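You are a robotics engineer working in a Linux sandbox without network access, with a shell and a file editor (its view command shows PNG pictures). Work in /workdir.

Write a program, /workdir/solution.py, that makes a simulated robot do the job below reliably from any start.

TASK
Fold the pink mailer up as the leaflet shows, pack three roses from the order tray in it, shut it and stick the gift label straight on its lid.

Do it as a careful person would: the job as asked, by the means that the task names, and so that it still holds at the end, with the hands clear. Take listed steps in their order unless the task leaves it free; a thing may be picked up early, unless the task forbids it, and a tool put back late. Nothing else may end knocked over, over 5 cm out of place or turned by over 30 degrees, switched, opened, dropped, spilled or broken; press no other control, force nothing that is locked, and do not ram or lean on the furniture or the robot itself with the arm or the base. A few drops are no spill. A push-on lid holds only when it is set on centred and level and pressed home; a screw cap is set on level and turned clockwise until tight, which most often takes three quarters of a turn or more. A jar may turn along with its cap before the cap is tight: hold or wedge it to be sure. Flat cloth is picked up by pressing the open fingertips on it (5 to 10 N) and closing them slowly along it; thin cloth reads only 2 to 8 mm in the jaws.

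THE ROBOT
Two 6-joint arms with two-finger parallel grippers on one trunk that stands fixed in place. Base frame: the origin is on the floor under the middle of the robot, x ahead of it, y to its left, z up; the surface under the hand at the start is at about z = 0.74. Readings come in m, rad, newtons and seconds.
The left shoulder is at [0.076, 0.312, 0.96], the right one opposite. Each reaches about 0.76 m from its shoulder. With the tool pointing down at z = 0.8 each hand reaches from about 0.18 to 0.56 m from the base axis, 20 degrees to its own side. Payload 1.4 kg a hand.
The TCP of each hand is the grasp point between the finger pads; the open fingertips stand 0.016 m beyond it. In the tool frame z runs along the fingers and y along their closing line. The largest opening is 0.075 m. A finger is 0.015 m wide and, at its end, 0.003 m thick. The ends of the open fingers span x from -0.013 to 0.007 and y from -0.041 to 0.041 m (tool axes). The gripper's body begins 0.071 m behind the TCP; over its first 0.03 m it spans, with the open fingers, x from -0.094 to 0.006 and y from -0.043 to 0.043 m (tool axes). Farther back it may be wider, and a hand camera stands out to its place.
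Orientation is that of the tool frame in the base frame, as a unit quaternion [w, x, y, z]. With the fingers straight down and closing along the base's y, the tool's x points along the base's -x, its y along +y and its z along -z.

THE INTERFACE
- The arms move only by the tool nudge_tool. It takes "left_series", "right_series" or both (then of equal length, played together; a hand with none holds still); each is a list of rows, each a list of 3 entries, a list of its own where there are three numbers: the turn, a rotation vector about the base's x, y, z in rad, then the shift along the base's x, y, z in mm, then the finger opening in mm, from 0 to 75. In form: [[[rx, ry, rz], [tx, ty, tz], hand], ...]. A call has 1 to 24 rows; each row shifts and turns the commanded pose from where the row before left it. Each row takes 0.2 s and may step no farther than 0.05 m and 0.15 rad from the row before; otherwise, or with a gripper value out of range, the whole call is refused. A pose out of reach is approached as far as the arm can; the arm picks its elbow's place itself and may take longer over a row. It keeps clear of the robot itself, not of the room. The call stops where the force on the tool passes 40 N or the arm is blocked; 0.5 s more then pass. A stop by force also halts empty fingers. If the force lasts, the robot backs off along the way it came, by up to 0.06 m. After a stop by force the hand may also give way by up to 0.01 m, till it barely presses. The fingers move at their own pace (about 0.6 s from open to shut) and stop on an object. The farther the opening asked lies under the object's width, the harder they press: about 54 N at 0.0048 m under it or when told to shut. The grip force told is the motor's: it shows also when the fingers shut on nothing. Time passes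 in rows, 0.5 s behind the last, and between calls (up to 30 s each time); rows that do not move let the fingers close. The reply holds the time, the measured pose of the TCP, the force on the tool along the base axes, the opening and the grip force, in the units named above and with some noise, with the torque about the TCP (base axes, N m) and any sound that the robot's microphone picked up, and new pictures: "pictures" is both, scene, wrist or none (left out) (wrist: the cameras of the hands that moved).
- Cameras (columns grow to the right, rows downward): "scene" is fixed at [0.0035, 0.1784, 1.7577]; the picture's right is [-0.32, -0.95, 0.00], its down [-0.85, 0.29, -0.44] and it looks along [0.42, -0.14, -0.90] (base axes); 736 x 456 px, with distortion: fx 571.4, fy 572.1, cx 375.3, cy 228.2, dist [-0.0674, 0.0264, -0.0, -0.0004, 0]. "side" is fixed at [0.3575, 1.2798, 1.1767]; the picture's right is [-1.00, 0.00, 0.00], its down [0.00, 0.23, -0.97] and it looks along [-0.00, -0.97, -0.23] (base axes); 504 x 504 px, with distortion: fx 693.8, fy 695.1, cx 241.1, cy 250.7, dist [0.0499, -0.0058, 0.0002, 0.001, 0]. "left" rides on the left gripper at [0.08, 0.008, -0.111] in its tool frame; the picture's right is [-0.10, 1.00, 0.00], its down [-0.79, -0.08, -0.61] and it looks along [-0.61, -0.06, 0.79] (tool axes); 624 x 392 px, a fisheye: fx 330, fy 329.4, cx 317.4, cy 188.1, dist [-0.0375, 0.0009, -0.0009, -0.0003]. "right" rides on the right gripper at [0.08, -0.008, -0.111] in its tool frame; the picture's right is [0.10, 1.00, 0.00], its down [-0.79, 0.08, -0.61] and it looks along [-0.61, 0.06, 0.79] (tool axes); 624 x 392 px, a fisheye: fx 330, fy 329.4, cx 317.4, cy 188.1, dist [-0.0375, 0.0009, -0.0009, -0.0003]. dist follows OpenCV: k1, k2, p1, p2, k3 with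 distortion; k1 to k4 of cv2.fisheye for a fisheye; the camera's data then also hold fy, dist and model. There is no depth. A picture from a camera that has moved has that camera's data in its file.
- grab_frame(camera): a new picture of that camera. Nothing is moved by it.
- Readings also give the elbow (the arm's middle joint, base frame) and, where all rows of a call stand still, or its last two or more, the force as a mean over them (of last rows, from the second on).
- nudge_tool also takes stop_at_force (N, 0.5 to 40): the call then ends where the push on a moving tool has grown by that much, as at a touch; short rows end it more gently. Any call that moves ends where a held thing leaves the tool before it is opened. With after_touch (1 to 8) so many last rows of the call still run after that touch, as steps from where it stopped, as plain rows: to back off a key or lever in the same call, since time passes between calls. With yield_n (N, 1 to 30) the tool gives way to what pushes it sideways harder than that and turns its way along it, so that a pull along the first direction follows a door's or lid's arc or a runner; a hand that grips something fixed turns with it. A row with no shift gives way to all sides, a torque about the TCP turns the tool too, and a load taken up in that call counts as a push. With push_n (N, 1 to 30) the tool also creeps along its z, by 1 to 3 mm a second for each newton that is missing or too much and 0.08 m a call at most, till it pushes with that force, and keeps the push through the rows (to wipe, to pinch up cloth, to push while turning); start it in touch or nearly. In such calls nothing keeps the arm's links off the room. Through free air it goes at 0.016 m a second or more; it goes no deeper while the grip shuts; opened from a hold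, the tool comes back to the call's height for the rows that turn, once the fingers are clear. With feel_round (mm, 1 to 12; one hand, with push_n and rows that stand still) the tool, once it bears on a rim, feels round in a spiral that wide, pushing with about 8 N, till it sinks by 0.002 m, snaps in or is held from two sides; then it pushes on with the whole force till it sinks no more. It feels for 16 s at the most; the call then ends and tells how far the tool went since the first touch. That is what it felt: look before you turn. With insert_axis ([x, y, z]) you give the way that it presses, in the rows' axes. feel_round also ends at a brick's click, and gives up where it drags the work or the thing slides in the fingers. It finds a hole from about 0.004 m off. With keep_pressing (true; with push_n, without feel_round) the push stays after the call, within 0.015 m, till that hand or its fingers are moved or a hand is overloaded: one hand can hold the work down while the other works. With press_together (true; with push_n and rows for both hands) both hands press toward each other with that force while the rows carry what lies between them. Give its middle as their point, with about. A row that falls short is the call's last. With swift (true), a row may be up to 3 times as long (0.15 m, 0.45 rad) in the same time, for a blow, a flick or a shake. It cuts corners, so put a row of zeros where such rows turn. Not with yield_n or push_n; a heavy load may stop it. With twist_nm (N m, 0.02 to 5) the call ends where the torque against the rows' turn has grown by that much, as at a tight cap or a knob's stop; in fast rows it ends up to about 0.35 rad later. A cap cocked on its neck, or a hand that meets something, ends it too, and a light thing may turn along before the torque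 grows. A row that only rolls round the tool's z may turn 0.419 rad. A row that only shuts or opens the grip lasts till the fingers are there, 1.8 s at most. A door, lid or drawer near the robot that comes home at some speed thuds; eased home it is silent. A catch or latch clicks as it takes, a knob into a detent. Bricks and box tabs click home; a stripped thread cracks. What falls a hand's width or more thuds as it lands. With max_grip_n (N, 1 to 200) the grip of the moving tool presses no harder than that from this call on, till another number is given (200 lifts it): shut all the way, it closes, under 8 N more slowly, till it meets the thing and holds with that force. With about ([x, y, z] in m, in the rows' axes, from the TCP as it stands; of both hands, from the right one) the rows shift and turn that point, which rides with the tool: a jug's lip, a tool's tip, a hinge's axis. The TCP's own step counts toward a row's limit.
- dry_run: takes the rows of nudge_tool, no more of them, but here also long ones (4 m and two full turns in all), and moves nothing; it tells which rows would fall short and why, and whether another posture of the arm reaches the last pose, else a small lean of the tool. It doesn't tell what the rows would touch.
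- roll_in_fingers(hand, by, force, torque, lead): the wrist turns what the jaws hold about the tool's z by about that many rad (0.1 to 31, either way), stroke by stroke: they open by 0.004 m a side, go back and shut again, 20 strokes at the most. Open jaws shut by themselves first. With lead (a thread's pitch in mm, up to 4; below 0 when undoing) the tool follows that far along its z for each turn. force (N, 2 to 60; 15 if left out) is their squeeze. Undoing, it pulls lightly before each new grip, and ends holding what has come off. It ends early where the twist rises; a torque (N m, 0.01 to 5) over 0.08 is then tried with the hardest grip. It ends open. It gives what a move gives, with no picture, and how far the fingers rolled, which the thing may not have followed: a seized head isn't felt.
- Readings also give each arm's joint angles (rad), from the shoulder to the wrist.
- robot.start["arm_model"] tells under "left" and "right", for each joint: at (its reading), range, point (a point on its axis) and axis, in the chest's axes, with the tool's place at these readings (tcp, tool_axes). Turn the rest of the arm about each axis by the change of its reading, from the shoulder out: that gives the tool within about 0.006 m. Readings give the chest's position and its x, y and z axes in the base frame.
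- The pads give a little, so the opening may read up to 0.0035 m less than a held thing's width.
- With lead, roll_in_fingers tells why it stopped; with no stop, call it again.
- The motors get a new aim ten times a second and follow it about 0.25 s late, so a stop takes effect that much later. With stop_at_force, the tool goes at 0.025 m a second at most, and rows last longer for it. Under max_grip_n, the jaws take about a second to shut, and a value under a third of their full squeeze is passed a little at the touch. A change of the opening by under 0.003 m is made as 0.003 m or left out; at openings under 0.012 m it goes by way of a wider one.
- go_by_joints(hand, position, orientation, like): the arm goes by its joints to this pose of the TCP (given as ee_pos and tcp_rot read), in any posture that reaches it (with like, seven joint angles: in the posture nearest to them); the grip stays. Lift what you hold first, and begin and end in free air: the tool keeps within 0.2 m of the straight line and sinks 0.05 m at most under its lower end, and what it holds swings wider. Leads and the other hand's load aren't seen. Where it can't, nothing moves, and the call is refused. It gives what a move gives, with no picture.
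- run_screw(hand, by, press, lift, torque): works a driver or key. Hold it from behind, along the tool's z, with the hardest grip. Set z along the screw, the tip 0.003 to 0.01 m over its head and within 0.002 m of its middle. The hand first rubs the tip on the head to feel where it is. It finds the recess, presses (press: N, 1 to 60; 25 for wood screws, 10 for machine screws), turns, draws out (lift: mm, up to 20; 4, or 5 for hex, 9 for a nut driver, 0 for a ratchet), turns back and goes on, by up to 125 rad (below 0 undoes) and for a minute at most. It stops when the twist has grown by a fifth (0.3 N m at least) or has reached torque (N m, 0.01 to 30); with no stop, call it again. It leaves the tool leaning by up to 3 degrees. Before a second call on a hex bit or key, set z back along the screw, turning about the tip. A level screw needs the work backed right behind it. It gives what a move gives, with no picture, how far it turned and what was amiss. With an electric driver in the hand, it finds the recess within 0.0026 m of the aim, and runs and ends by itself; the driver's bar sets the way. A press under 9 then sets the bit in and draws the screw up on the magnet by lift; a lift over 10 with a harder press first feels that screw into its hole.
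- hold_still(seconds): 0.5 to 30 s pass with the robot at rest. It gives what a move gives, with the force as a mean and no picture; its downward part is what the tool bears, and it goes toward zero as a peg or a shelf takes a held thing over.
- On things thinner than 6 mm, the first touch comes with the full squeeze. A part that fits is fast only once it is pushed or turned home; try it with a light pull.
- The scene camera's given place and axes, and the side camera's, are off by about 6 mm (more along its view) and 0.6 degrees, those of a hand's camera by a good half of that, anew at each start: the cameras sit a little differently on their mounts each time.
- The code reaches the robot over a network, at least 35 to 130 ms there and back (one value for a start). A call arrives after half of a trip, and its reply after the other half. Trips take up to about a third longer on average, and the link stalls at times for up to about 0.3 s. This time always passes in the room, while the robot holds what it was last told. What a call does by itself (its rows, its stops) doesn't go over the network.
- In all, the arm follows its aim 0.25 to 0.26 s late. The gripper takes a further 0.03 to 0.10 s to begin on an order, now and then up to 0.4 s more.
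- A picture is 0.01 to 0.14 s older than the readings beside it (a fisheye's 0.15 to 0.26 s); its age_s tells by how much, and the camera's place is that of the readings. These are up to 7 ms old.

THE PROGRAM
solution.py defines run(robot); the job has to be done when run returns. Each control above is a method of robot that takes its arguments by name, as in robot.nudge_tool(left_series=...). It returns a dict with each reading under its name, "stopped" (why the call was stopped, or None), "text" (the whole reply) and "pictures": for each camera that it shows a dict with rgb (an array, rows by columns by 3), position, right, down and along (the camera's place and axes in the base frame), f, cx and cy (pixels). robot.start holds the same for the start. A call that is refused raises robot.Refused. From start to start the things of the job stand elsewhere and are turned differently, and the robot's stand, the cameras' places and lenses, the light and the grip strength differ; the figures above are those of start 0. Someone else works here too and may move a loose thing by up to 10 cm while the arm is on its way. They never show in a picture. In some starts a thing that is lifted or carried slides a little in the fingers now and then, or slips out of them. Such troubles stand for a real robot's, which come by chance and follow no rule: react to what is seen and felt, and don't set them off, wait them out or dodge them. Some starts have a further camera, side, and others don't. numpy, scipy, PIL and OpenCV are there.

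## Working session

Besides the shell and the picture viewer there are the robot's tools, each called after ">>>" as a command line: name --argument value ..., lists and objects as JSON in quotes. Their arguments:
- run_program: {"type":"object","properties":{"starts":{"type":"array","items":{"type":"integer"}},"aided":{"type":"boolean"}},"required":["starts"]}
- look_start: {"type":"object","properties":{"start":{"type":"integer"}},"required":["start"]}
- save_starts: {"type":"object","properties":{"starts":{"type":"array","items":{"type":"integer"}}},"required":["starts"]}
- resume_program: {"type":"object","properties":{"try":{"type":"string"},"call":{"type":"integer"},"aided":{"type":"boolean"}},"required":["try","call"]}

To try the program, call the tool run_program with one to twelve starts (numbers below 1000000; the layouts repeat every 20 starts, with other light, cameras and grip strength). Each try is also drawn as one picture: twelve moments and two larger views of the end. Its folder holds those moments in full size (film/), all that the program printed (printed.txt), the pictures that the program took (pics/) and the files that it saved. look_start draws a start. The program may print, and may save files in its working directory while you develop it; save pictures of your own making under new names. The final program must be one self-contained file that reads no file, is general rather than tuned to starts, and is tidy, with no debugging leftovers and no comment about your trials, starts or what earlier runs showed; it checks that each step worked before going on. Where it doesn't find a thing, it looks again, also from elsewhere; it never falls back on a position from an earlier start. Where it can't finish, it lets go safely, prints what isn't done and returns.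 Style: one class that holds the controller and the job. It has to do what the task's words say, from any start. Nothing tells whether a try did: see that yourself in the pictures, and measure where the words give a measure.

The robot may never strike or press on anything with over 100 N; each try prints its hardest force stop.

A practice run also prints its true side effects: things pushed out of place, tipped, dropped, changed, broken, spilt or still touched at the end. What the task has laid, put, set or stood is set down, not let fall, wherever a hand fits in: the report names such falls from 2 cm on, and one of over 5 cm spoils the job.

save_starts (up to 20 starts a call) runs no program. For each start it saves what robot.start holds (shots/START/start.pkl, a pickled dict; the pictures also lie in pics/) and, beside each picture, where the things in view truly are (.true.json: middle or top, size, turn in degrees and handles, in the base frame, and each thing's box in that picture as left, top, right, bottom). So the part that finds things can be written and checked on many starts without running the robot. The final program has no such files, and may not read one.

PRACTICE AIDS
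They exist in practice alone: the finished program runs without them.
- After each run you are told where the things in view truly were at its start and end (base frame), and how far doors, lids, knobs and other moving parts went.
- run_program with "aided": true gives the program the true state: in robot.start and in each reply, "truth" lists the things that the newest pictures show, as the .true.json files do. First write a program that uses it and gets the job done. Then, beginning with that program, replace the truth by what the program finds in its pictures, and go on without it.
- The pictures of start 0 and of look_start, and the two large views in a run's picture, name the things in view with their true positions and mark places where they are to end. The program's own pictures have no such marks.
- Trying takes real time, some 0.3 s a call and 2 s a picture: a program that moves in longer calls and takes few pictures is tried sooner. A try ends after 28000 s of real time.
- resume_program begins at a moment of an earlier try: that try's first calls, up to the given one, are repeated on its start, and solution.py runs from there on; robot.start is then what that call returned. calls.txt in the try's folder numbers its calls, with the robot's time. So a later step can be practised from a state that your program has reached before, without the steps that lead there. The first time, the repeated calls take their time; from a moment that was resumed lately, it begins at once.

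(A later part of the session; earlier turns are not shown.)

```bash
cd /workdir && cat src/g_job.py
```

```text
    # ------------------------------------------------------------------ the job

    def slide(self, sides, place, pull):
        """The hands that hold the mailer slide it to this origin and yaw."""
        paths = {side: [] for side in sides}
        for side, share in product(sides, np.linspace(0.1, 1, 10)):
            last = (paths[side] or [self.way[side]])[-1]
            way = self.turned(self.way[side], 2, share * np.degrees(place[1] - self.yaw), (0, 0, 0))
            point = way.point + share * (place[0] - self.origin)
            ahead = (point - last.point) / max(np.linalg.norm(point - last.point), 0.001)
            paths[side].append(way._replace(point=point, force=way.force + pull * ahead, speed=6))
        self.move(paths, hold=2)
        self.origin, self.yaw = place

    def make_room(self, holder, *paths, own=()):
        """The holding hand slides the mailer to where the other can follow these paths, and itself later its own."""
        place = self.best_place([(-holder, path) for path in paths] + [(holder, path) for path in (*own, [self.way[holder]])])
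        if place:
            out = np.maximum(-holder * self.to_mailer(place[0]), 0) * [0, -holder, 0]
            self.travel(-holder, self.shifted(self.aside(-holder), out))
            self.hold_down(holder, 2)
            self.slide([holder], place, 0.5)
            self.hold_down(holder)
            self.look(-holder)

    def lay_out_blank(self):
        """Both hands slide the flat blank to where there is room to fold it."""
        flat, grip = self.fold, self.path_grip_ear(LEFT, 19)
        paths = [(RIGHT, self.path_press(RIGHT, *ON_BASE)), (LEFT, self.path_pry_ear(LEFT)), (LEFT, grip),
                 (LEFT, self.path_lift_wall(LEFT, grip[-1])), (RIGHT, self.path_press(RIGHT, *ON_FLAP))]
        self.fold = {**flat, ('wall', BACK): 24}
        paths.append((LEFT, self.path_turn_lid_over(LEFT)))
        self.fold = {**flat, ('wall', BACK): 95, 'tilt': 75, 'lift': 25}
        paths += [(LEFT, self.path_tip_over(LEFT)), (RIGHT, [self.on_front_wall(RIGHT, share) for share in (0, 0.3, 1)])]
        self.fold = flat
        place = self.best_place(paths)
        for _ in range(3):
            if not place or np.linalg.norm(place[0] - self.origin) + 0.15 * abs(place[1] - self.yaw) < 0.02:
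                return
            for side in NAME:
                self.press(side, (0, 110, 3), (0, -5, 15), 6)
            self.slide(NAME, place, 2.5)
            for side in NAME:
                self.release(side)
            self.travel(RIGHT, self.aside(RIGHT))
            self.look(LEFT)

    def pry_ear(self, attempt):
        path = self.path_pry_ear(LEFT, (10, 9, 11, 8, 12, 9)[attempt])
        self.play(LEFT, path[:2])
        self.settle(LEFT)
        self.go(LEFT, *path[2:])
        self.look(LEFT, {('ear', BACK, LEFT): 19})

    def lift_back_wall(self, _):
        ear = ('ear', BACK, LEFT)
        self.until(lambda: self.fold[ear] > 9, self.pry_ear, 'the back ear does not lift', 6)
        path = self.path_grip_ear(LEFT, self.fold[ear])
        if self.grip(LEFT, [self.drawn(path[0], 40), *path]):
            self.go(LEFT, *self.path_lift_wall(LEFT, path[-1]))
        self.look(LEFT, {ear: 35, ('wall', BACK): 24})

    def turn_lid_over(self, _):
        self.play(LEFT, self.path_turn_lid_over(LEFT))
        self.wait(10)
        self.go(LEFT, *self.path_leave_wall(LEFT))
        self.look(LEFT, {('wall', BACK): 98, ('ear', BACK, LEFT): -40, ('ear', BACK, RIGHT): -20})

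    def tip_over(self, _):
        self.play(LEFT, self.path_tip_over(LEFT))
        self.origin = self.to_base((25, 0, 0))
        self.look(LEFT, {'tilt': 78, 'lift': 20, ('wall', BACK): 85, **{('ear', BACK, side): -20 for side in NAME}})

    def raise_front_wall(self, _):
        self.until(lambda: self.fold['tilt'] > 55, self.tip_over, 'the mailer does not stay on its lid')
        if self.grip(RIGHT, [self.on_front_wall(RIGHT, 0, 60, height=height) for height in (80, 25)]):
            path = [self.on_front_wall(RIGHT, share) for share in np.linspace(0.1, 1, 10)]
            self.go(RIGHT, *path, path[-1]._replace(force=3 * path[-1].force))
            self.hold_down(RIGHT)
            self.fold.update({'tilt': 0, 'lift': 0, ('wall', FRONT): 88})
        expected = {'tilt': self.fold['tilt'], ('wall', BACK): 84, **{('ear', BACK, side): -18 for side in NAME}}
        if self.gap(RIGHT) < 1.2:
            self.release(RIGHT, 40, 80)
            self.fold['wall', FRONT], expected['wall', FRONT] = 0, 45
        self.look(LEFT, expected)

    def raise_walls(self):
        """Stands the back wall up, and the front wall, which the right hand goes on holding."""
        back = ('wall', BACK)
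        self.press(RIGHT, *ON_BASE)
        self.look(LEFT)
        self.until(lambda: self.fold[back] > 14, self.lift_back_wall, 'the back wall does not lift')
        self.play(LEFT, self.path_flatten_ear(LEFT))
        self.release(RIGHT)
        self.press(RIGHT, *ON_FLAP)
        self.look(LEFT, {('ear', BACK, LEFT): 10, back: self.fold[back]})
        self.until(lambda: self.fold[back] > 70, self.turn_lid_over, 'the back wall does not stay up')
        self.release(RIGHT)
        self.travel(RIGHT, self.aside(RIGHT))
        self.until(lambda: self.fold['wall', FRONT] > 70, self.raise_front_wall, 'the front wall is not up')
        self.fix({'tilt': 0, 'lift': 0, ('wall', FRONT): 88})

    def nudge_back_wall(self, side, attempt):
        back = ('wall', BACK)
        self.play(side, self.path_nudge_wall(side, 87 + attempt if self.fold[back] < 87 else 90 - attempt))
        self.look(side, {back: 87})

    def fold_ear(self, side, end, attempt):
        way_in, way_out = self.path_fold_ear(side, end, 162 + 6 * attempt)
        self.play(side, way_in)
        self.wait(3 + 6 * attempt)
        self.go(side, *way_out)
        self.look(side, {('ear', end, side): 85})

    def roll_side_wall(self, side):
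        path = self.path_roll(side)
        self.travel(side, path[0])
        if self.fold['outer', side] < 15:
            hold, held_at, moved = self.way[-side]._replace(speed=4), self.tip(-side), self.tip_up(side)
            self.go(side, *(self.shifted(way, moved) for way in path[1:3]))
            self.move({side: [self.shifted(path[3], moved)], -side: [hold]})
            self.origin = self.to_base((self.tip(-side) - held_at) * [1, 1, 0])
            path = self.path_roll(side)[4:]
        self.go(side, *path)

    def stroke(self, side, squeeze):
        """The fingers shut lightly on the side wall and drag its inner leaf down till they slip; tells if it is rolled."""
        self.go(side, *(self.on_rolled_wall(side, 40, gap) for gap in (16, 16, 0)), hold=6, max_grip_n=squeeze)
        rolled = 7 < self.gap(side) < 12 or squeeze < 8
        for push in range(14, 33, 3):
            if rolled and self.reply[NAME[side] + '_grip_force'] < 30 and self.clicks < 2 and self.tip(side)[2] > 24:
                self.go(side, self.on_rolled_wall(side, 38, 0, push))
        self.go(side, *(self.on_rolled_wall(side, self.tip(side)[2], gap, 5) for gap in (0, 0, 18)), hold=3)
        return rolled

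    def lock_side_wall(self, side, _):
        """Rolls the side wall over the ears, and strokes and presses its inner leaf down till its tabs click home."""
        if self.fold['outer', side] < 80:
            self.roll_side_wall(side)
        else:
            self.play(side, self.path_take_side_wall(side, -12, 30, 33))
        for squeeze in (16, 7, 18, 7, 20, 7, 22, 7):
            if self.clicks >= 2 or not self.stroke(side, squeeze):
                break
        self.release(side, 28, 60)
        self.go(side, self.at(side, (-55, 90, 135), (0, -33, 0), 28), max_grip_n=200)
        self.look(side, {('outer', side): 90, ('top', side): 78, ('inner', side): 101})
        if self.clicks < 2 and self.fold['outer', side] > 80:
            self.press(side, *ON_LEAF)
            self.release(side, draw=30)

    def lock_side(self, side):
        """Folds one side's ears in and locks its wall over them."""
        self.make_room(-side, self.path_roll(side), *(sum(self.path_fold_ear(side, end), []) for end in (BACK, FRONT)),
                       self.path_press(side, *ON_LEAF))
        for end in (BACK, FRONT):
            self.until(lambda: self.fold['ear', end, side] > 74, lambda attempt: self.fold_ear(side, end, attempt),
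                       'an ear does not stay folded in', 4)
        self.until(lambda: abs(self.fold['wall', BACK] - 87) < 3.5, lambda attempt: self.nudge_back_wall(side, attempt),
                   'the back wall does not stand upright', 6)
        self.clicks = 0
        self.until(lambda: self.clicks >= 2, lambda attempt: self.lock_side_wall(side, attempt),
                   f'the {NAME[side]} wall does not lock', 4)
        self.fix({('outer', side): 90, ('top', side): 80, ('inner', side): 99, ('ear', BACK, side): 90, ('ear', FRONT, side): 90})
        self.look(side)

    def take_side_wall(self, side, *place):
        """A hand takes hold of its side's locked wall and presses the mailer on the table."""
        for _ in range(3):
            if self.grip(side, self.path_take_side_wall(side, *place), 6, 12):
                return self.hold_down(side)
            self.look(side)
        raise self.Failed('the mailer cannot be held')

    def hand_over(self, side, *place):
        """This hand takes the mailer over from the other."""
        self.make_room(-side, self.path_take_side_wall(side, *place))
        self.take_side_wall(side, *place)
        self.release(-side, 28, 70)
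        self.look(-side)

    def fold_mailer(self):
        self.until(lambda: self.scene_camera, self.calibrate, 'the flat mailer, the tray or the label is not found')
        self.lay_out_blank()
        self.raise_walls()
        self.lock_side(LEFT)
        self.hand_over(LEFT, -5, 28, 33)
        self.lock_side(RIGHT)

    def inside(self, place):
        return (np.abs(self.to_mailer(place)[:2]) < (54, 85)).all()

    def seek_roses(self, attempt):
        """Finds the roses that are not packed, from afar; the farthest is listed first, and is then seen from close by."""
        self.park(LEFT)
        views = [self.look_at(LEFT, self.things['tray'].middle + [0, 0, 0.13]) if attempt % 2 else self.scene_view()]
        if not attempt % 2:
            self.find_tray(views)
        places = [place for place in self.find_roses(views, self.things['tray'].middle, 0.14 * (1 + attempt)) if not self.inside(place)]
        self.note_roses(sorted(places, key=lambda place: -np.linalg.norm(place - self.shoulder(LEFT))))
        if self.roses:
            close = self.find_roses([self.look_at(LEFT, self.roses[0] + [0, 0, 0.04])], self.roses[0], 0.04)
            self.note_roses(close and close[:1] + self.roses[1:])

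    def take_rose(self, lean, attempt):
        """Lifts a rose, lower down at each attempt as it may be lying; tells whether it is in the fingers."""
        self.roses = []
        self.until(lambda: self.roses, self.seek_roses, 'no rose is found', 4)
        place, rise = self.roses[0], max(2 - 4 * attempt, -8)
        down = min((self.on_rose(place, spin, lean, 64, rise, 12) for spin in sorted(range(-150, 151, 10), key=abs)),
                   key=lambda way: self.awkward(LEFT, [way, self.eased(way, 80)], 'tray', 'rose 0'))
        self.travel(LEFT, self.eased(self.drawn(down, 45), 25))
        if self.from_above([self.hand_view(LEFT)], 0.035, place, (0.012, 0.012), 0.002)[1]['red'].mean() < 0.5:
            return False
        self.go(LEFT, down, hold=2)
        self.settle(LEFT)
        self.go(LEFT, down._replace(gap=0), hold=8, max_grip_n=10)
        held = 30 < self.gap(LEFT) < 60
        self.taken_from[LEFT] = down
        self.go(LEFT, self.eased(down._replace(gap=0 if held else 64), 80, 15))
        return held and self.gap(LEFT) > 25

    def pack_rose(self, attempt):
        """Sets a rose in the first free place in the mailer, and counts those that are in it."""
        slot = max(SLOTS, key=lambda slot: min([32, *(np.linalg.norm(place[:2] - slot[:2]) for place in self.packed)]))
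        wanted = len(self.packed)
        if self.take_rose(slot[3], attempt):
            self.load[LEFT] = 38
            self.play(LEFT, self.path_set_rose(slot))
            self.load[LEFT], wanted = 0, wanted + 1
            way_out = self.path_set_rose(slot, self.gap(LEFT) + 7)[::-1]
            self.go(LEFT, *way_out[:1] * 3, *way_out)
        self.taken_from = {}
        for _ in range(2):
            view = self.look_at(LEFT, self.to_base((0, 0, 90)))
            self.look(LEFT)
            self.packed = [self.to_mailer(place) for place in self.find_roses([view], self.origin, 0.11) if self.inside(place)]
            if len(self.packed) >= wanted:
                break

    def press_lid_home(self, push):
        """The shut fingers press on the lid's front edge; tells whether it goes right down."""
        path = self.path_press(RIGHT, (-36, 8, 59), (-90, 0, 30), push)
        self.go(RIGHT, self.eased(path[0], 18, 20), *path, hold=5)
        down = self.tip(RIGHT)[2] < 68
        self.release(RIGHT, draw=70)
        return down

    def pack_roses(self):
        self.make_room(LEFT, self.path_take_side_wall(RIGHT), own=map(self.path_set_rose, SLOTS))
        self.release(LEFT, 28, 70)
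        self.look(LEFT)
        for number in range(len(SLOTS)):
            self.until(lambda: len(self.packed) > number, self.pack_rose, 'a rose is not in the mailer', 5)
        self.note_roses([])
        self.go(LEFT, self.way[LEFT], max_grip_n=200)

    def bend_wing(self, side):
        if self.grip(side, [self.on_wing(side, self.fold['wing', side], 50, draw) for draw in (90, 0)]):
            self.go(side, *self.path_bend_wing(side))
            self.release(side, 30, 80)
        self.look(side, {('wing', side): 35, 'lid': self.fold['lid']})

    def pinch_wing(self, side, attempt):
        way_in, way_out = self.path_pinch_wing(side)
        self.play(side, way_in, hold=5 + 15 * attempt)
        self.go(side, *way_out)
        self.look(side, {('wing', side): 94, 'lid': self.fold['lid']})

    def fold_wing(self, side):
        wing = ('wing', side)
        self.make_room(-side, [self.on_wing(side, 0, 50, 90)], self.path_bend_wing(side), sum(self.path_pinch_wing(side), []))
        self.until(lambda: self.fold[wing] > 20, lambda _: self.bend_wing(side), 'a wing of the lid does not bend')
        self.until(lambda: self.fold[wing] > 89, lambda attempt: self.pinch_wing(side, attempt),
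                   'a wing of the lid does not stay folded in')

    def bend_tuck(self, _):
        lid, tuck = self.fold['lid'], self.fold['tuck']
        if self.grip(RIGHT, [self.on_tuck(RIGHT, lid, tuck, 60, radius) for radius in (80, 33)]):
            path = self.path_bend_tuck(RIGHT)
            self.go(RIGHT, *path[:-2])
            self.wait(8)
            self.go(RIGHT, *path[-2:])
            self.release(RIGHT, 40, 55)
        self.look(RIGHT, {'lid': -8, 'tuck': 65})

    def lower_lid(self, _):
        self.play(RIGHT, self.path_lower_lid(RIGHT))
        self.look(RIGHT, {'lid': 39, 'tuck': self.fold['tuck']})

    def shut_lid(self, _):
        self.press(LEFT, *ON_RIDGE)
        self.look(RIGHT)
        self.until(lambda: self.fold['lid'] > 25, self.lower_lid, 'the lid does not come down')
        self.play(RIGHT, self.path_shut_lid(RIGHT))
        if not any(map(self.press_lid_home, (7, 11, 15))):
            raise self.Failed('the lid does not go down')
        self.release(LEFT)
        self.travel(LEFT, self.aside(LEFT))
        self.look(RIGHT, SHUT)

    def shut_mailer(self):
        self.take_side_wall(RIGHT)
        self.look(LEFT)
        self.fold_wing(LEFT)
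        self.hand_over(LEFT)
        self.make_room(LEFT, [self.on_tuck(RIGHT, 0, 0, 60, 80)], self.path_bend_tuck(RIGHT))
        self.until(lambda: self.fold['tuck'] > 50, self.bend_tuck, 'the tuck does not stay bent')
        self.fold_wing(RIGHT)
        upright, self.fold = self.fold, {**self.fold, 'lid': 39}
        shutting, self.fold = self.path_shut_lid(RIGHT), upright
        self.make_room(LEFT, self.path_lower_lid(RIGHT), shutting, self.path_lay_label(self.label_hold(), self.to_base(LABEL_PLACE)),
                       own=[self.path_press(LEFT, *ON_RIDGE)])
        self.release(LEFT, 28, 70)
        self.look(LEFT)
        self.until(lambda: self.fold['lid'] > 75, self.shut_lid, 'the lid does not stay shut')
        self.fix({**SHUT, ('wall', BACK): 90, ('wall', FRONT): 90})

    def seek_label(self, attempt):
        if attempt:
            self.park(RIGHT)
            self.find_label([self.scene_view()])
        place, yaw = self.label
        return self.find_label([self.look_at(RIGHT, place)], place, (0.16, 0.16), 0.001, np.degrees(yaw) + np.arange(-7, 7.5, 0.5))

    def take_label(self):
        """Peels the label off the feeder by the end that stands out; gives the hold."""
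        for attempt in range(3):
            if not any(map(self.seek_label, range(3))):
                break
            hold = self.label_hold()
            self.play(RIGHT, [self.on_label(*self.label, hold, u, z, 24) for u, z in ((-70, 25), (-26, 1))])
            self.settle(RIGHT)
            self.taken_from[RIGHT] = self.on_label(*self.label, hold, 2 * attempt - 25, 6)
            self.go(RIGHT, self.taken_from[RIGHT], hold=6, max_grip_n=30)
            self.go(RIGHT, *(self.on_label(*self.label, hold, u, z, speed=4) for u, z in PEEL))
            self.load[RIGHT] = 50
            self.travel(RIGHT, self.path_lay_label(hold, self.to_base(LABEL_PLACE))[0])
            self.load[RIGHT] = 0
            aim = self.aim_label(hold)
            if aim:
                return aim
            self.taken_from = {}
        raise self.Failed('the label is not found or does not stay in the fingers')

    def aim_label(self, hold):
        """The hold and the aim at which the label is seen to hang straight over its place; None if it is not seen."""
        middle = self.to_base(LABEL_PLACE)
        self.settle(RIGHT)
        for attempt in range(4):
            view = self.look_at(LEFT, middle + [0, 0, 0.05])
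            miss = self.label_miss(view, self.tip(RIGHT)[2] - 74, 39)
            if miss and np.abs(miss[0][:2] / (2, 1)).max() < 4 and abs(miss[1]) < 2.5:
                break
            if miss:
                hold = hold[0] - miss[1], hold[1]
                middle = middle - self.rot(2, self.yaw) @ [miss[0][0], miss[0][1] - 0.42 * miss[1], 0] / 1000
                self.go(RIGHT, self.path_lay_label(hold, middle)[0], hold=2)
            elif attempt:
                return None
        return hold, middle

    def stick_label(self):
        self.look(LEFT)
        hold, middle = self.take_label()
        self.go(RIGHT, *self.path_lay_label(hold, middle))
        self.taken_from = {}
        for u in (20, 0, -15, -30):
            path = [way._replace(gap=24) for way in self.path_press(LEFT, np.add(LABEL_PLACE, (u, 0, 5)), (0, 5, 20), 6)]
            if u > 0:
                self.play(LEFT, path)
                self.go(RIGHT, *(self.on_label(middle, self.yaw, hold, u, z, 12, 3) for u, z in LEAVE))
                self.travel(RIGHT, self.aside(RIGHT))
            self.go(LEFT, *path[1:], path[-1], *path[2:0:-1])
        self.release(LEFT)
        for _ in range(2):
            miss = self.label_miss(self.look_at(LEFT, self.to_base(LABEL_PLACE)))
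            if miss and abs(miss[1]) < 6:
                return
        raise self.Failed('the label is not seen straight on the lid')

    def let_go(self, side):
        """A hand puts back what it carries, lets go of the mailer and leaves."""
        if side in self.taken_from and self.gap(side) > 0.15:
            down = self.taken_from[side]._replace(gap=self.opening[side])
            self.play(side, [self.eased(down, 40), down])
        if np.linalg.norm(self.tip(side)) < 220 or side in self.taken_from:
            self.release(side, min(self.gap(side) + 20, 75), 60)
        self.park(side)

    def work(self):
        steps = {'fold the mailer': self.fold_mailer, 'pack the roses': self.pack_roses, 'shut the lid': self.shut_mailer,
                 'stick the label on': self.stick_label}
        try:
            for name in list(steps):
                steps[name]()
                del steps[name]
        except (self.Failed, self.robot.Refused) as trouble:
            print(f'Not done: {", ".join(steps)}. Reason: {trouble}.')
        for side in sorted(NAME, key=lambda side: -self.way[side].force[2]):
            try:
                self.let_go(side)
            except (self.Failed, self.robot.Refused) as trouble:
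                print(f'Not done: take the {NAME[side]} hand clear. Reason: {trouble}.')
```

```bash
cd /workdir && cat off.py sm lg mo py; cat dry.py | head -80; ls runs/086_start4*/ runs/086_start49/*| head -80; df -h /workdir | tail -1; du -sh runs
```

```text
"""offline helpers: from off import *"""
import sys, pickle, json, glob, io, time
sys.path.insert(0, '/workdir'); sys.path.append('/workdir/dev')
import mk
from mont import mont
from mk import marks
_src = mk.source() + open('/workdir/src/z_dev.py').read()
open('/workdir/tmp/whole.py', 'w').write(_src)
exec(compile(_src, '/workdir/tmp/whole.py', 'exec'), globals())
np.set_printoptions(precision=1, suppress=True, linewidth=200)
class Fake:
    class Refused(Exception): pass
    def __init__(s, n): s.start = pickle.load(open(f'/workdir/shots/{n}/start.pkl', 'rb'))
    def grab_frame(s, camera): return s.start
def bot(x=.35, y=0, yaw=0, n=5):
    b = Packer(Fake(n)); b.origin = np.array([x, y, .74]); b.yaw = np.radians(yaw); return b
def setfold(b, **kw):
    for k in b.fold:
        n = k if isinstance(k, str) else k[0]
        if n == 'wall': n = 'front' if k[1] == FRONT else 'back'
        if n in kw: b.fold[k] = kw[n]
def truth(n):
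    T = {}
    for f in glob.glob(f'/workdir/shots/{n}/pics/*.true.json'):
        j = json.load(open(f)); j = j['things'] if isinstance(j, dict) else j
        for t in j: T[(t['name'], *np.round(t['centre'], 2)) if t['name'] == 'rose' else t['name']] = t
    return T

_B = None
def revive(m):
    global _B
    _B = _B or Fake(5)
    m = rich(m); b = Packer(_B); b.__dict__.update(m['state']); b.reply = m['reply']; return b, m
def runs(prefix): return sorted((d.split('/')[-1] for p in prefix.split() for d in glob.glob(f'/workdir/runs/{p}*')))
def draw(b, v, things=True, mask=True):
    im = v.picture['rgb'][..., ::-1].copy()
    if mask and v.hidden is not None: cv2.drawContours(im, cv2.findContours(np.uint8(v.hidden), cv2.RETR_LIST, cv2.CHAIN_APPROX_NONE)[0], -1, (255, 255, 0), 1)
    for k, t in (b.things.items() if things else []):
        c = np.array([[-1, -1, -1], [-1, 1, -1], [-1, 1, -.06], [-1, -1, -.06]] if k == 'leaflet' else [[1, 1, 1], [1, -1, 1], [-1, -1, 1], [-1, 1, 1]])
        if k != 'trunk': cv2.polylines(im, [np.int32(b.project(v, t.middle + c * t.half @ t.axes.T))], True, (0, 255, 0), 1)
    return im
def load(f): return revive(pickle.load(open(f, 'rb')))
def wire(b, v, im=None, col=(0, 255, 0)):
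    im = v.picture['rgb'][..., ::-1].copy() if im is None else im
    for p, o in OUTLINE.items():
        pts = np.vstack([np.linspace(a, c, 5)[:-1] for a, c in zip(o, np.roll(o, -1, 0))])
        P = b.to_base(b.spot(p, np.c_[pts, np.full(len(pts), 1.5)]))
        cv2.polylines(im, [np.int32(np.clip(b.project(v, P), -3000, 3000) * 8)], True, col, 1, cv2.LINE_AA, 3)
    return im
def settrue(b): b.origin, b.yaw = b.pose; b.fold = {**b.fold, **b.true}
#!/usr/bin/env python3
import sys, glob, re, itertools
for d in sorted(x for p in sys.argv[1:] for x in glob.glob(f'/workdir/runs/{p}*')):
    L = open(d + '/log.txt').read().split('\n'); who = [l.split()[2] for l in L if ' LOOK ' in l]
    usual = dict(fold_ear=2, pack_rose=3, shut_mailer=2, raise_walls=1)
    rep = [f'{k}x{n}' for k, g in itertools.groupby(who) if (n := len(list(g))) > usual.get(k, 1)]
    print(d.split('/')[-1], *rep, 'clicks', [l.split()[1] for l in L if 'click' in l], 'thuds', [l.split()[1] for l in L if 'thud' in l], 'hard places', [l.split()[-1] for l in L if l.startswith('place') and int(l.split(',')[-1][:-1]) > 150], *[l[:200] for l in L if l.startswith(('EXC', 'end', '   tight', 'Not'))])
#!/bin/bash
for r in $(ls /workdir/runs | tail -${1:-1}); do echo $r; cut -c1-330 /workdir/runs/$r/log.txt | tail -${T:-999}; done
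#!/bin/bash
# mo CAM N : montage of the last N pictures of a camera of the last run
d=/workdir/runs/$(ls /workdir/runs | tail -1); [ -n "$R" ] && d=$(ls -d /workdir/runs/$R*)
python3 - $1 $(ls $d/pics/*$1.png | tail -$2 | head -${H:-99}) <<'PY'
import sys, os, cv2; sys.path.insert(0, '/workdir/dev'); from mont import mont
s = float(os.environ.get('S', 0.7)); c = int(os.environ.get('C', 4))
if sys.argv[1] == 'side': mont([cv2.imread(f)[130:400, 70:430] for f in sys.argv[2:]], '/workdir/tmp/a.png', c, int(540 * s), int(405 * s))
else: mont(sys.argv[2:], '/workdir/tmp/a.png', c, int(624 * s), int(392 * s))
PY
#!/bin/bash
cd /workdir; PYTHONPATH=$PYTHONPATH:/workdir python3 "$@"
"""dry.py [START]: runs solution.py on a kinematic stand-in (start pictures only)"""
import sys, os, pickle, json, glob, runpy, numpy as np
n = int(sys.argv[1]) if len(sys.argv) > 1 else 12
G = runpy.run_path('/workdir/solution.py'); os.makedirs('/workdir/tmp/dry', exist_ok=True); os.chdir('/workdir/tmp/dry')
class Kin:
    class Refused(Exception): pass
    def __init__(s):
        s.start = pickle.load(open(f'/workdir/shots/{n}/start.pkl', 'rb'))
        j = json.load(open(glob.glob(f'/workdir/shots/{n}/pics/*scene.true.json')[0])); s.start['truth'] = j['things'] if isinstance(j, dict) else j
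        s.p = G['Packer'](s); s.now = dict(s.start); s.cmd = dict(s.p.command)
    def grab_frame(s, camera): return dict(pictures=s.now['pictures'], text='', truth=s.now['truth'])
    def hold_still(s, seconds): return dict(s.now)
    def nudge_tool(s, **kw):
        for h, name in G['NAME'].items():
            for r, t, g in kw.get(name + '_series', []):
                assert np.linalg.norm(r) <= .15 and np.linalg.norm(t) <= 50 and 0 <= g <= 75
                s.cmd[h] = s.cmd[h][0] + np.array(t) / 1000, s.p.matrix(r) @ s.cmd[h][1]
                q = s.p.solve(h, *s.cmd[h]); s.now[name + '_finger_gap'] = max(g, 2.5) / 1000; s.now[name + '_ee_pos'] = s.cmd[h][0]; s.now['t'] += .2
                s.now[name + '_joint angles'] = [-h * q[0], q[1], 0, q[2], q[3], h * q[4] + np.pi / 2, h * q[5]]
        s.now['text'] = 't: '; s.now['t'] += .6; return dict(s.now)
D = G['Dev']; D.fit_errors = lambda s, x: setattr(s, 'last_score', 0) or True; D.fit_mailer = lambda s, v, e: s.fold.update(e) or True
_s = D.survey; D.survey = lambda s, v: _s(s, v[:1]) or 1
_g = G['Packer'].grip; G['Packer'].grip = lambda s, *a, **k: _g(s, *a[:2], 0, 99)
_r = G['Packer'].lock_side_wall; G['Packer'].lock_side_wall = lambda s, *a: (_r(s, *a), setattr(s, 'clicks', 2))
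G['Packer'].pack_rose = (lambda f: lambda s, a: (n := len(s.packed), f(s, a), setattr(s, 'packed', [np.array(x[:3]) for x in G['SLOTS'][:n + 1]])))(G['Packer'].pack_rose); G['Packer'].take_rose = (lambda f: lambda s, *l: f(s, *l) or 1)(G['Packer'].take_rose)
G['Packer'].look_at = (lambda f: lambda s, *a: (f(s, *a), s.scene_view()._replace(hidden=np.zeros((456, 736), bool)))[1])(G['Packer'].look_at)
_m = iter([(np.array([3., 6, 0]), 5.), *[(np.zeros(3), 0.)] * 9]); D.label_miss = lambda s, *a: (G['Packer'].label_miss(s, *a), next(_m))[1]
G['run'](Kin()); print(open('log.txt').read()[-int(os.environ.get('T', 1500)):])
runs/086_start49/calls.txt
runs/086_start49/film.png
runs/086_start49/log.txt
runs/086_start49/printed.txt
runs/086_start49/solution.py

runs/086_start40/:
calls.txt
film.png
log.txt
printed.txt
solution.py

runs/086_start42/:
calls.txt
film.png
log.txt
printed.txt
solution.py

runs/086_start43/:
calls.txt
film.png
log.pkl
log.txt
printed.txt
solution.py

runs/086_start45/:
calls.txt
film.png
log.txt
printed.txt
solution.py

runs/086_start47/:
calls.txt
film.png
log.txt
printed.txt
solution.py

runs/086_start49/:
calls.txt
film.png
log.txt
printed.txt
solution.py
/dev/vda        252G  3.4G   78G   5% /
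964M	runs
```

View /workdir/start0/pics/000_scene.png

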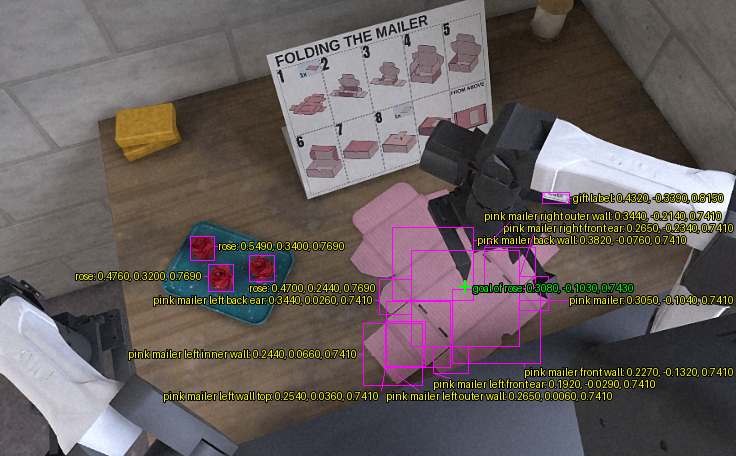

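```bash
cd /workdir && sed -n '/===== pack_roses/,$p' runs/086_start49/log.txt | cut -c1-260
```

```text
===== pack_roses 453 869.1
454 travel box=[-1,1,1] l=-2
455 play r [-23,-86,38] d=[-1,-1,0] F=[-3,-2,2] g=26.2 box=[1,2,2] fw=90 l=-1
456 grip r [-21,-85,39] d=[1,0,1] F=[-3,0,1] g=8.8 box=[1,1,2] riw=100 rwt=81
457 hold_down r [-22,-84,38] d=[-1,1,-1] F=[-3,-1,7] g=8.8 
463 LOOK shut_mailer  => ok 0.01/0 [-2,3,0]
place [400,-71,3] [402,-68,-8] [1163,6]
465 hold_down r [-26,-83,38] d=[1,-2,1] F=[0,-2,6] g=8.8 box=[-1,2,0]
466 slide r [-41,-72,38] d=[0,-1,1] F=[-2,-3,5] g=8.8 box=[0,6,-11]
467 hold_down r [-29,-81,37] d=[-2,1,-1] F=[-3,-1,10] g=8.8 box=[-3,3,0]
473 LOOK make_room  => ok 0.02/0 [-1,2,1]
475 play l [54,106,118] d=[-3,-2,1] F=[0,1,1] g=49.7 l=0
476 grip l [57,106,117] d=[-1,-2,0] F=[-1,1,2] g=2.1 
478 bend_wing l [38,101,117] d=[1,0,-1] F=[-5,1,-2] g=2.1 llw=38
479 release l [5,145,175] d=[0,-1,-1] F=[4,-2,-1] g=30.1 bw=90 l=-1
485 LOOK bend_wing  => ok 0.02/0 l=-2 llw=39 [-1,1,0]
488 play l [49,44,108] d=[-7,4,-2] F=[-7,4,1] g=7.0 bw=87 l=0 llw=172
490 pinch_wing l [57,171,109] d=[-1,1,-1] F=[-7,-2,0] g=70.0 bw=89 l=-2 llw=96
496 LOOK pinch_wing  => ok 0.02/0 l=-3 llw=96 [-1,2,0]
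place [401,-67,-8] None [0,0]
497 travel bw=87
498 play l [-21,84,38] d=[1,-1,0] F=[-3,1,2] g=25.9 fw=91
499 grip l [-21,87,37] d=[1,2,-1] F=[-4,4,2] g=8.8 box=[-1,1,0] bw=88 fw=90
500 hold_down l [-21,85,38] d=[0,-2,1] F=[-2,0,13] g=8.8 
501 release r [-66,-82,95] d=[1,-1,0] F=[0,-1,-4] g=27.6 bw=91 l=-3 riw=99
502 travel bw=89 l=-2
507 LOOK hand_over  => ok 0.02/0 [-3,0,1]
place [402,-66,-9] [415,-64,8] [524,9]
509 hold_down l [-23,85,37] d=[0,1,0] F=[-3,3,4] g=8.8 
510 slide l [-31,74,38] d=[2,-3,0] F=[-1,4,3] g=8.8 box=[11,-2,16]
511 hold_down l [-23,78,38] d=[-1,-2,0] F=[-1,4,10] g=8.8 box=[-3,-5,0]
517 LOOK make_room  => ok 0.02/0 [-2,-2,0]
519 play r [59,-24,196] d=[-1,1,0] F=[4,-1,0] g=60.2 box=[-2,-1,1] bw=90
520 grip r [60,-24,196] d=[0,1,0] F=[4,-1,2] g=2.1 tk=1
   !! 521 ['right hand out of reach, approached as far as the arm can: row 17 (row 17: the arm would meet the other arm; short by 0.006 m and 0.035 rad)']
   !! 522 ['right hand out of reach, approached as far as the arm can: row 1 (row 1: the arm would meet the other arm; short by 0.015 m and 0.07 rad)']
   !! 523 ['right hand out of reach, approached as far as the arm can: row 1 (row 1: the arm would meet the other arm; short by 0.02 m and 0.105 rad)']
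   !! 524 ['right hand out of reach, approached as far as the arm can: row 1 (row 1: the arm would meet the other arm; short by 0.022 m and 0.105 rad)']
   !! 525 ['right hand out of reach, approached as far as the arm can: row 1 (row 1: the arm would meet the other arm; short by 0.023 m and 0.122 rad)']
525 bend_tuck r [60,-25,167] d=[-23,0,17] F=[-6,0,4] g=2.1 box=[-1,-1,1] bw=86 l=-15 tk=92
527 bend_tuck r [58,-23,184] d=[-2,2,1] F=[0,0,0] g=2.1 box=[0,-1,1] bw=88 l=-11 tk=58
528 release r [27,-54,217] d=[2,-1,0] F=[3,1,0] g=40.3 bw=89 l=-6 tk=54
534 LOOK bend_tuck  => ok 0.02/0 l=-4 tk=55 [-1,-1,1]
place [416,-68,8] [429,-39,-2] [4483,12]
536 hold_down l [-21,84,37] d=[1,1,-1] F=[-2,3,5] g=8.8 
537 slide l [12,111,38] d=[1,-1,0] F=[1,-4,0] g=8.8 box=[15,24,-10]
538 hold_down l [-22,82,37] d=[-1,0,-1] F=[-5,2,9] g=8.8 box=[-2,-3,0]
544 LOOK make_room  => ok 0.02/0 [-2,1,1]
546 play r [60,-108,119] d=[-1,0,1] F=[1,-1,2] g=50.4 bw=90 l=-7
547 grip r [59,-107,116] d=[-1,1,-1] F=[0,-1,2] g=2.1 rlw=1
549 bend_wing r [40,-101,119] d=[-2,0,0] F=[-5,0,-1] g=2.1 box=[-3,0,0] bw=87 l=0 rlw=38
550 release r [14,-147,180] d=[1,-1,1] F=[0,0,-3] g=30.1 bw=90 l=-6
556 LOOK bend_wing  => ok 0.02/0 l=-5 rlw=38 [-2,1,0]
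559 play r [53,-45,112] d=[-7,-5,2] F=[-6,-4,3] g=7.0 box=[-1,1,1] bw=91 l=-2 rlw=172
561 pinch_wing r [62,-170,111] d=[0,0,2] F=[-5,3,1] g=69.6 bw=89 l=-6 rlw=96
567 LOOK pinch_wing  => ok 0.03/0 l=-9 rlw=96 [-2,0,1]
place [430,-42,-3] [401,-104,-19] [8542,420]
568 travel box=[-2,-1,1]
569 hold_down l [-22,84,37] d=[1,1,0] F=[-4,4,5] g=8.8 
570 slide l [-23,28,37] d=[1,5,0] F=[-3,5,4] g=8.8 box=[-24,-59,-14]
571 hold_down l [-22,88,38] d=[1,0,1] F=[4,-3,8] g=8.8 box=[-1,4,1]
572 travel box=[-2,4,1] tilt=1
577 LOOK make_room tilt=0 => ok 0.02/0 [-1,0,0]
578 release l [-65,84,90] d=[-1,-1,-2] F=[3,-2,0] g=27.6 box=[-1,0,1] liw=97
579 travel box=[-2,0,0] fw=89
584 LOOK shut_mailer  => ok 0.02/0 [0,1,1]
585 travel fw=90
586 play l [-3,81,68] d=[-3,-4,-1] F=[0,1,2] g=0.0 
587 settle l [4,90,69] d=[4,4,0] F=[-5,0,1] g=0.0 
588 press l [-1,90,59] d=[-1,5,-2] F=[-3,1,15] g=0.0 
594 LOOK shut_lid  => ok 0.03/0 [-2,0,1]
597 play r [34,-9,155] d=[0,-1,1] F=[-5,-2,-1] g=0.0 bw=91 l=42
603 LOOK lower_lid  => ok 0.04/0 l=41 tk=59 [-2,0,1]
606 play r [-2,-10,109] d=[3,-2,1] F=[0,-1,-2] g=59.5 box=[6,0,5] fw=91 l=53 tk=47
607 press_lid_home r [-62,-27,41] d=[-26,-19,-18] F=[-1,0,2] g=0.0 l=84 label=[101,-319,75,39,0] tk=64
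608 release r [-40,-39,122] d=[-4,4,2] F=[-1,0,-3] g=0.0 box=[6,1,5] bw=89 fw=89 l=52 tk=54
609 release l [-12,109,96] d=[1,3,-2] F=[4,-1,-1] g=0.0 bw=90
610 travel box=[5,0,5] fw=91 riw=98
611 travel box=[6,-1,5] fw=89 l=50
616 LOOK shut_lid  => ok 0.02/0 l=50 tk=56 [-1,0,0]
617 travel box=[-1,1,0] fw=91 l=51
618 play l [0,86,69] d=[0,1,0] F=[0,1,2] g=0.0 
619 press l [-1,85,61] d=[-1,-1,0] F=[-1,2,16] g=0.0 
625 LOOK shut_lid  => ok 0.02/0 [-1,0,0]
628 play r [-1,-9,110] d=[1,-1,1] F=[-1,-1,-2] g=59.8 box=[7,-1,5] bw=91 l=52 tk=46
629 press_lid_home r [-63,-25,42] d=[-27,-17,-17] F=[0,0,3] g=0.0 l=85 label=[66,-326,75,34,0] tk=62
630 release r [-40,-40,122] d=[-4,3,2] F=[-1,1,-3] g=0.0 bw=89 fw=92 l=52 tk=54
631 release l [-11,107,96] d=[0,0,-2] F=[4,-1,-2] g=0.0 
632 travel bw=90 fw=91
633 travel fw=92
638 LOOK shut_lid  => ok 0.01/0 l=51 tk=56 [-1,1,1]
640 travel fw=91
641 play l [-2,86,67] d=[-2,0,-2] F=[1,0,2] g=0.0 
642 press l [-2,84,61] d=[-2,-2,0] F=[-2,3,17] g=0.0 
648 LOOK shut_lid  => ok 0.02/0 [-1,0,1]
651 play r [-4,-8,110] d=[-2,0,1] F=[0,-1,-2] g=59.5 box=[6,-1,4] bw=92 tk=48
652 press_lid_home r [-64,-22,41] d=[-28,-14,-18] F=[-1,1,2] g=0.0 l=84 label=[33,-329,75,31,0] tk=64
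653 release r [-40,-39,122] d=[-4,4,2] F=[0,0,-2] g=0.0 box=[6,-2,4] bw=90 fw=90 l=52 tk=54
654 release l [-11,107,97] d=[0,0,-2] F=[5,-2,-1] g=0.0 bw=91
655 travel box=[6,-1,4] bw=88 fw=91
656 travel box=[6,-2,4] fw=90 l=54
661 LOOK shut_lid  => ok 0.01/0 l=51 tk=55 [-1,0,0]
EXC Failed('the lid does not stay shut') ['shut_mailer:1662']
662 travel box=[0,0,0] bw=90 fw=91 l=52
663 travel box=[-1,0,1] fw=93
end t 1306.6 cpu 100
```

```bash
cd /workdir && for r in runs/086* runs/081*; do echo "$r: $(grep -E 'LOOK (bend_tuck|lower_lid|shut_lid)' $r/log.txt | sed 's/.*LOOK //' | cut -c1-130 | tr '\n' '|')"; done
```

```text
runs/086_start40: bend_tuck  => ok 0.02/0 l=-11 tk=63 [-2,1,0]|shut_lid  => ok 0.04/0 [-4,-1,1]|lower_lid  => ok 0.04/0 l=39 tk=65 [-6,0,1]|shut_lid  => ok 0.01/0 l=116 tk=89 [-2,1,0]|
runs/086_start42: bend_tuck  => ok 0.02/0 l=-11 tk=60 [-1,0,0]|shut_lid  => ok 0.03/0 [-2,0,0]|lower_lid  => ok 0.03/0 l=38 tk=63 [-3,1,0]|shut_lid  => ok 0.02/0 l=115 tk=57 [-1,1,0]|
runs/086_start43: 
runs/086_start45: bend_tuck  => ok 0.02/0 l=-12 tk=61 [-1,1,0]|shut_lid  => ok 0.06/0 l=-1 llw=127 [-4,-2,0]|lower_lid  => BAD 0.12/60 l=-1 tk=55 llw=127 [-4,-2,0]|lower_lid  => BAD 0.30/60 bw=88 l=-1 tk=55 llw=127 rlw=97 [-4,-2,0]|
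runs/086_start47: bend_tuck  => ok 0.02/0 l=-9 tk=59 [-2,1,1]|shut_lid  => ok 0.03/0 [-3,0,0]|lower_lid  => ok 0.04/0 l=39 tk=62 [-3,0,1]|shut_lid  => ok 0.01/0 l=115 tk=89 llw=91 [-3,1,0]|
runs/086_start49: bend_tuck  => ok 0.02/0 l=-4 tk=55 [-1,-1,1]|shut_lid  => ok 0.03/0 [-2,0,1]|lower_lid  => ok 0.04/0 l=41 tk=59 [-2,0,1]|shut_lid  => ok 0.02/0 l=50 tk=56 [-1,0,0]|shut_lid  => ok 0.02/0 [-1,0,0]|shut_lid  => ok 0.01/0 l=51 tk=56 [-1,1,1]|shut_lid  => ok 0.02/0 [-1,0,1]|shut_lid  => ok 0.01/0 l=51 tk=55 [-1,0,0]|
runs/086_start51: bend_tuck  => ok 0.02/0 l=-15 tk=64 [-3,0,0]|shut_lid  => ok 0.03/0 [-3,-2,0]|lower_lid  => ok 0.04/0 l=39 tk=63 [-4,-1,0]|shut_lid  => ok 0.02/0 l=87 tk=87 [-2,-1,0]|
runs/086_start52: bend_tuck  => ok 0.02/0 l=-11 tk=59 [-1,0,1]|shut_lid  => ok 0.03/0 [-3,-1,0]|lower_lid  => ok 0.04/0 l=37 tk=55 [-3,0,0]|shut_lid  => ok 0.02/0 l=82 tk=90 [-2,1,0]|
runs/086_start53: bend_tuck  => ok 0.02/0 l=-13 tk=60 [-1,0,0]|shut_lid  => ok 0.02/0 [-2,0,0]|lower_lid  => ok 0.04/0 l=40 tk=58 [-3,-1,0]|shut_lid  => ok 0.02/0 l=83 tk=118 [-2,1,0]|
runs/086_start54: bend_tuck  => ok 0.03/0 l=-13 tk=68 [-2,0,1]|shut_lid  => ok 0.04/0 [-4,-1,0]|lower_lid  => ok 0.03/0 l=39 tk=61 [-3,-1,0]|shut_lid  => ok 0.02/0 l=91 tk=84 [-2,0,0]|
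runs/086_start55: bend_tuck  => ok 0.02/0 l=-8 tk=56 [-2,-1,0]|shut_lid  => ok 0.04/0 [-3,-2,0]|lower_lid  => ok 0.04/0 l=39 tk=57 [-2,-1,0]|shut_lid  => ok 0.01/0 l=115 tk=89 [0,0,-1]|
runs/086_start58: bend_tuck  => ok 0.02/0 l=-12 tk=61 [-2,0,1]|shut_lid  => ok 0.03/0 [-3,-1,0]|lower_lid  => ok 0.04/0 l=40 tk=65 [-3,-1,0]|shut_lid  => ok 0.02/0 l=83 tk=117 [-1,0,0]|
runs/081_start21: bend_tuck  => ok 0.02/0 l=-12 tk=61 [-1,0,0]|lower_lid  => ok 0.04/0 l=37 tk=63 [-1,-1,0]|shut_lid  => ok 0.01/0 bw=99 l=94 tk=82 [-6,-1,0]|
runs/081_start23: 
runs/081_start24: bend_tuck  => ok 0.02/0 l=-10 tk=59 [0,0,0]|lower_lid  => ok 0.03/0 l=39 tk=60 [-1,0,0]|shut_lid  => ok 0.02/0 l=91 tk=85 [-1,-1,0]|
runs/081_start26: bend_tuck  => ok 0.03/0 l=-12 tk=60 [1,3,0]|lower_lid  => ok 0.05/0 l=39 tk=63 [1,1,0]|shut_lid  => ok 0.06/0 l=40 tk=73 [2,1,0]|shut_lid  => ok 0.05/0 l=87 tk=89 [2,2,0]|
runs/081_start28: bend_tuck  => ok 0.02/0 l=-11 tk=61 [-1,-1,0]|lower_lid  => ok 0.04/0 l=40 tk=60 [0,-1,0]|shut_lid  => ok 0.02/0 l=85 tk=90 [0,0,0]|shut_lid  => ok 0.02/0 l=92 tk=84 [0,-1,1]|
runs/081_start30: bend_tuck  => ok 0.02/0 l=-12 tk=61 [0,2,0]|lower_lid  => ok 0.04/0 l=38 tk=63 [0,1,0]|shut_lid  => ok 0.03/0 l=100 tk=76 [0,2,0]|
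runs/081_start31: 
runs/081_start34: 
runs/081_start36: bend_tuck  => ok 0.02/0 l=-12 tk=61 [-1,-1,0]|lower_lid box=[0,0,0] => ok 0.04/0 l=38 tk=64 [0,0,0]|shut_lid  => ok 0.03/0 l=85 tk=90 [-1,1,0]|shut_lid  => ok 0.03/0 l=93 tk=82 [0,0,0]|
runs/081_start37: bend_tuck  => ok 0.02/0 l=-14 tk=62 [-1,0,-1]|lower_lid  => ok 0.04/0 l=38 tk=63 [-2,0,0]|shut_lid  => ok 0.04/0 l=39 tk=72 [-2,0,-1]|shut_lid  => ok 0.03/0 l=90 tk=85 [-1,-1,0]|
runs/081_start38: 
runs/081_start39: bend_tuck  => ok 0.02/0 l=-12 tk=61 [0,1,0]|lower_lid  => ok 0.03/0 l=38 tk=65 [-1,-2,0]|shut_lid  => ok 0.02/0 l=93 tk=82 [0,-1,0]|
```

```bash
cd /workdir && for n in 40 42 47 51 52 53 54 55 58; do echo "== $n"; sed -n '/LOOK lower_lid/,/===== shut_mailer/p' runs/086_start$n/log.txt | cut -c1-200 | grep -v travel; grep -c "out of reach" runs/086_start$n/log.txt; done
```

```text
== 40
597 LOOK lower_lid  => ok 0.04/0 l=39 tk=65 [-6,0,1]
600 play r [-7,-8,107] d=[-1,0,0] F=[0,-1,-2] g=60.5 box=[-5,0,1] fw=91 l=76 tk=100
601 press_lid_home r [-45,-10,58] d=[-9,-2,-1] F=[1,-1,9] g=0.0 fw=89 l=92 label=[103,-228,75,-16,0] tk=88
602 release r [-39,-41,121] d=[-3,2,2] F=[-1,1,-2] g=0.0 
603 release l [-12,109,97] d=[2,1,-1] F=[5,-1,-2] g=0.0 
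610 LOOK shut_lid  => ok 0.01/0 l=116 tk=89 [-2,1,0]
===== shut_mailer 610 1217.0
6
== 42
600 LOOK lower_lid  => ok 0.03/0 l=38 tk=63 [-3,1,0]
603 play r [-5,-9,104] d=[3,-1,-2] F=[1,0,-2] g=60.5 box=[-2,1,0] fw=87 l=61 tk=104
604 press_lid_home r [-41,-8,58] d=[-5,0,-1] F=[-1,-1,15] g=0.0 bw=92 fw=89 l=92 label=[264,-293,75,28,0] rlw=96 tk=88
605 release r [-36,-43,118] d=[0,0,-2] F=[-1,0,-3] g=0.0 bw=91 fw=90
606 release l [-9,108,99] d=[4,0,1] F=[5,-1,-2] g=0.0 bw=92
613 LOOK shut_lid  => ok 0.02/0 l=115 tk=57 [-1,1,0]
===== shut_mailer 613 1210.7
0
== 47
592 LOOK lower_lid  => ok 0.04/0 l=39 tk=62 [-3,0,1]
595 play r [-4,-10,106] d=[2,-2,-1] F=[0,0,-3] g=60.3 box=[-1,0,2] fw=89 l=91 label=[147,-308,75,15,0] tk=88
596 press_lid_home r [-36,-9,59] d=[0,-1,0] F=[0,-2,12] g=0.0 bw=92 l=92
597 release r [-36,-44,118] d=[0,-1,-1] F=[-1,1,-3] g=0.0 box=[0,0,2] bw=91 fw=90
598 release l [-13,108,98] d=[-2,0,0] F=[6,-1,-1] g=0.0 
605 LOOK shut_lid  => ok 0.01/0 l=115 tk=89 llw=91 [-3,1,0]
===== shut_mailer 605 1189.6
21
== 51
551 LOOK lower_lid  => ok 0.04/0 l=39 tk=63 [-4,-1,0]
554 play r [-5,-8,103] d=[1,0,-4] F=[0,-1,-3] g=61.0 box=[0,-1,1] bw=92 fw=89 l=91 label=[175,-119,75,-14,0] tk=88
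555 press_lid_home r [-36,-6,59] d=[0,2,0] F=[1,-1,9] g=0.0 bw=93 rlw=95
556 release r [-38,-43,116] d=[-2,0,-4] F=[-1,0,-2] g=0.0 bw=92
557 release l [-11,105,98] d=[1,-2,0] F=[3,-3,-1] g=0.0 
564 LOOK shut_lid  => ok 0.02/0 l=87 tk=87 [-2,-1,0]
===== shut_mailer 564 1169.8
0
== 52
642 LOOK lower_lid  => ok 0.04/0 l=37 tk=55 [-3,0,0]
645 play r [-2,-8,106] d=[3,0,-1] F=[0,0,-2] g=61.1 box=[3,-1,3] fw=89 l=92 label=[197,-213,75,-10,0] tk=88
646 press_lid_home r [-36,-7,59] d=[0,1,0] F=[2,-1,13] g=0.0 bw=89
647 release r [-34,-43,118] d=[2,0,-1] F=[-1,1,-2] g=0.0 bw=91
648 release l [-12,107,97] d=[0,0,-2] F=[3,-2,0] g=0.0 bw=89
655 LOOK shut_lid  => ok 0.02/0 l=82 tk=90 [-2,1,0]
===== shut_mailer 655 1292.8
0
== 53
581 LOOK lower_lid  => ok 0.04/0 l=40 tk=58 [-3,-1,0]
584 play r [-2,-10,109] d=[3,-2,1] F=[-1,0,-3] g=60.3 box=[3,-1,2] fw=89 l=91 label=[235,-96,75,7,0] rlw=96 tk=88
585 press_lid_home r [-36,-12,59] d=[0,-4,0] F=[1,-1,12] g=0.0 bw=89
586 release r [-34,-43,122] d=[2,0,2] F=[-1,0,-3] g=0.0 box=[2,-2,2] bw=90 fw=90 l=92 rlw=92
587 release l [-11,106,99] d=[1,-1,0] F=[7,-1,-2] g=0.0 fw=88
594 LOOK shut_lid  => ok 0.02/0 l=83 tk=118 [-2,1,0]
===== shut_mailer 594 1152.0
0
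== 54
697 LOOK lower_lid  => ok 0.03/0 l=39 tk=61 [-3,-1,0]
700 play r [-5,-6,108] d=[1,2,1] F=[0,0,-2] g=60.5 box=[-3,-1,1] bw=90 l=68 tk=103
701 press_lid_home r [-40,-7,60] d=[-4,1,1] F=[0,0,8] g=0.0 bw=91 fw=89 l=92 label=[89,-238,75,28,0] tk=88
702 release r [-36,-42,120] d=[0,1,0] F=[-1,2,-3] g=0.0 box=[-3,-1,0] riw=103
703 release l [-11,106,98] d=[1,-2,-1] F=[7,0,-1] g=0.0 
710 LOOK shut_lid  => ok 0.02/0 l=91 tk=84 [-2,0,0]
===== shut_mailer 710 1328.0
28
== 55
585 LOOK lower_lid  => ok 0.04/0 l=39 tk=57 [-2,-1,0]
588 play r [-2,-9,108] d=[3,-1,0] F=[0,0,-2] g=59.7 box=[-1,-2,0] l=92 label=[72,-243,75,9,1] tk=88
589 press_lid_home r [-37,-8,59] d=[-1,0,0] F=[1,0,10] g=0.0 bw=92 fw=89
590 release r [-36,-44,119] d=[0,-1,0] F=[-1,1,-2] g=0.0 bw=91
591 release l [-15,105,94] d=[-3,-1,-4] F=[3,-1,-2] g=0.0 fw=90
598 LOOK shut_lid  => ok 0.01/0 l=115 tk=89 [0,0,-1]
===== shut_mailer 598 1200.9
2
== 58
573 LOOK lower_lid  => ok 0.04/0 l=40 tk=65 [-3,-1,0]
576 play r [0,-7,108] d=[4,1,0] F=[-1,-1,-2] g=60.2 box=[2,0,3] bw=92 fw=89 l=91 label=[198,-232,75,18,0] tk=88
577 press_lid_home r [-35,-10,59] d=[1,-2,0] F=[1,-2,10] g=0.0 bw=93 l=92
578 release r [-33,-42,121] d=[3,1,2] F=[0,1,-2] g=0.0 box=[1,0,3] bw=91
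579 release l [-10,109,97] d=[2,2,-1] F=[4,-1,-2] g=0.0 
586 LOOK shut_lid  => ok 0.02/0 l=83 tk=117 [-1,0,0]
===== shut_mailer 586 1195.8
0
```

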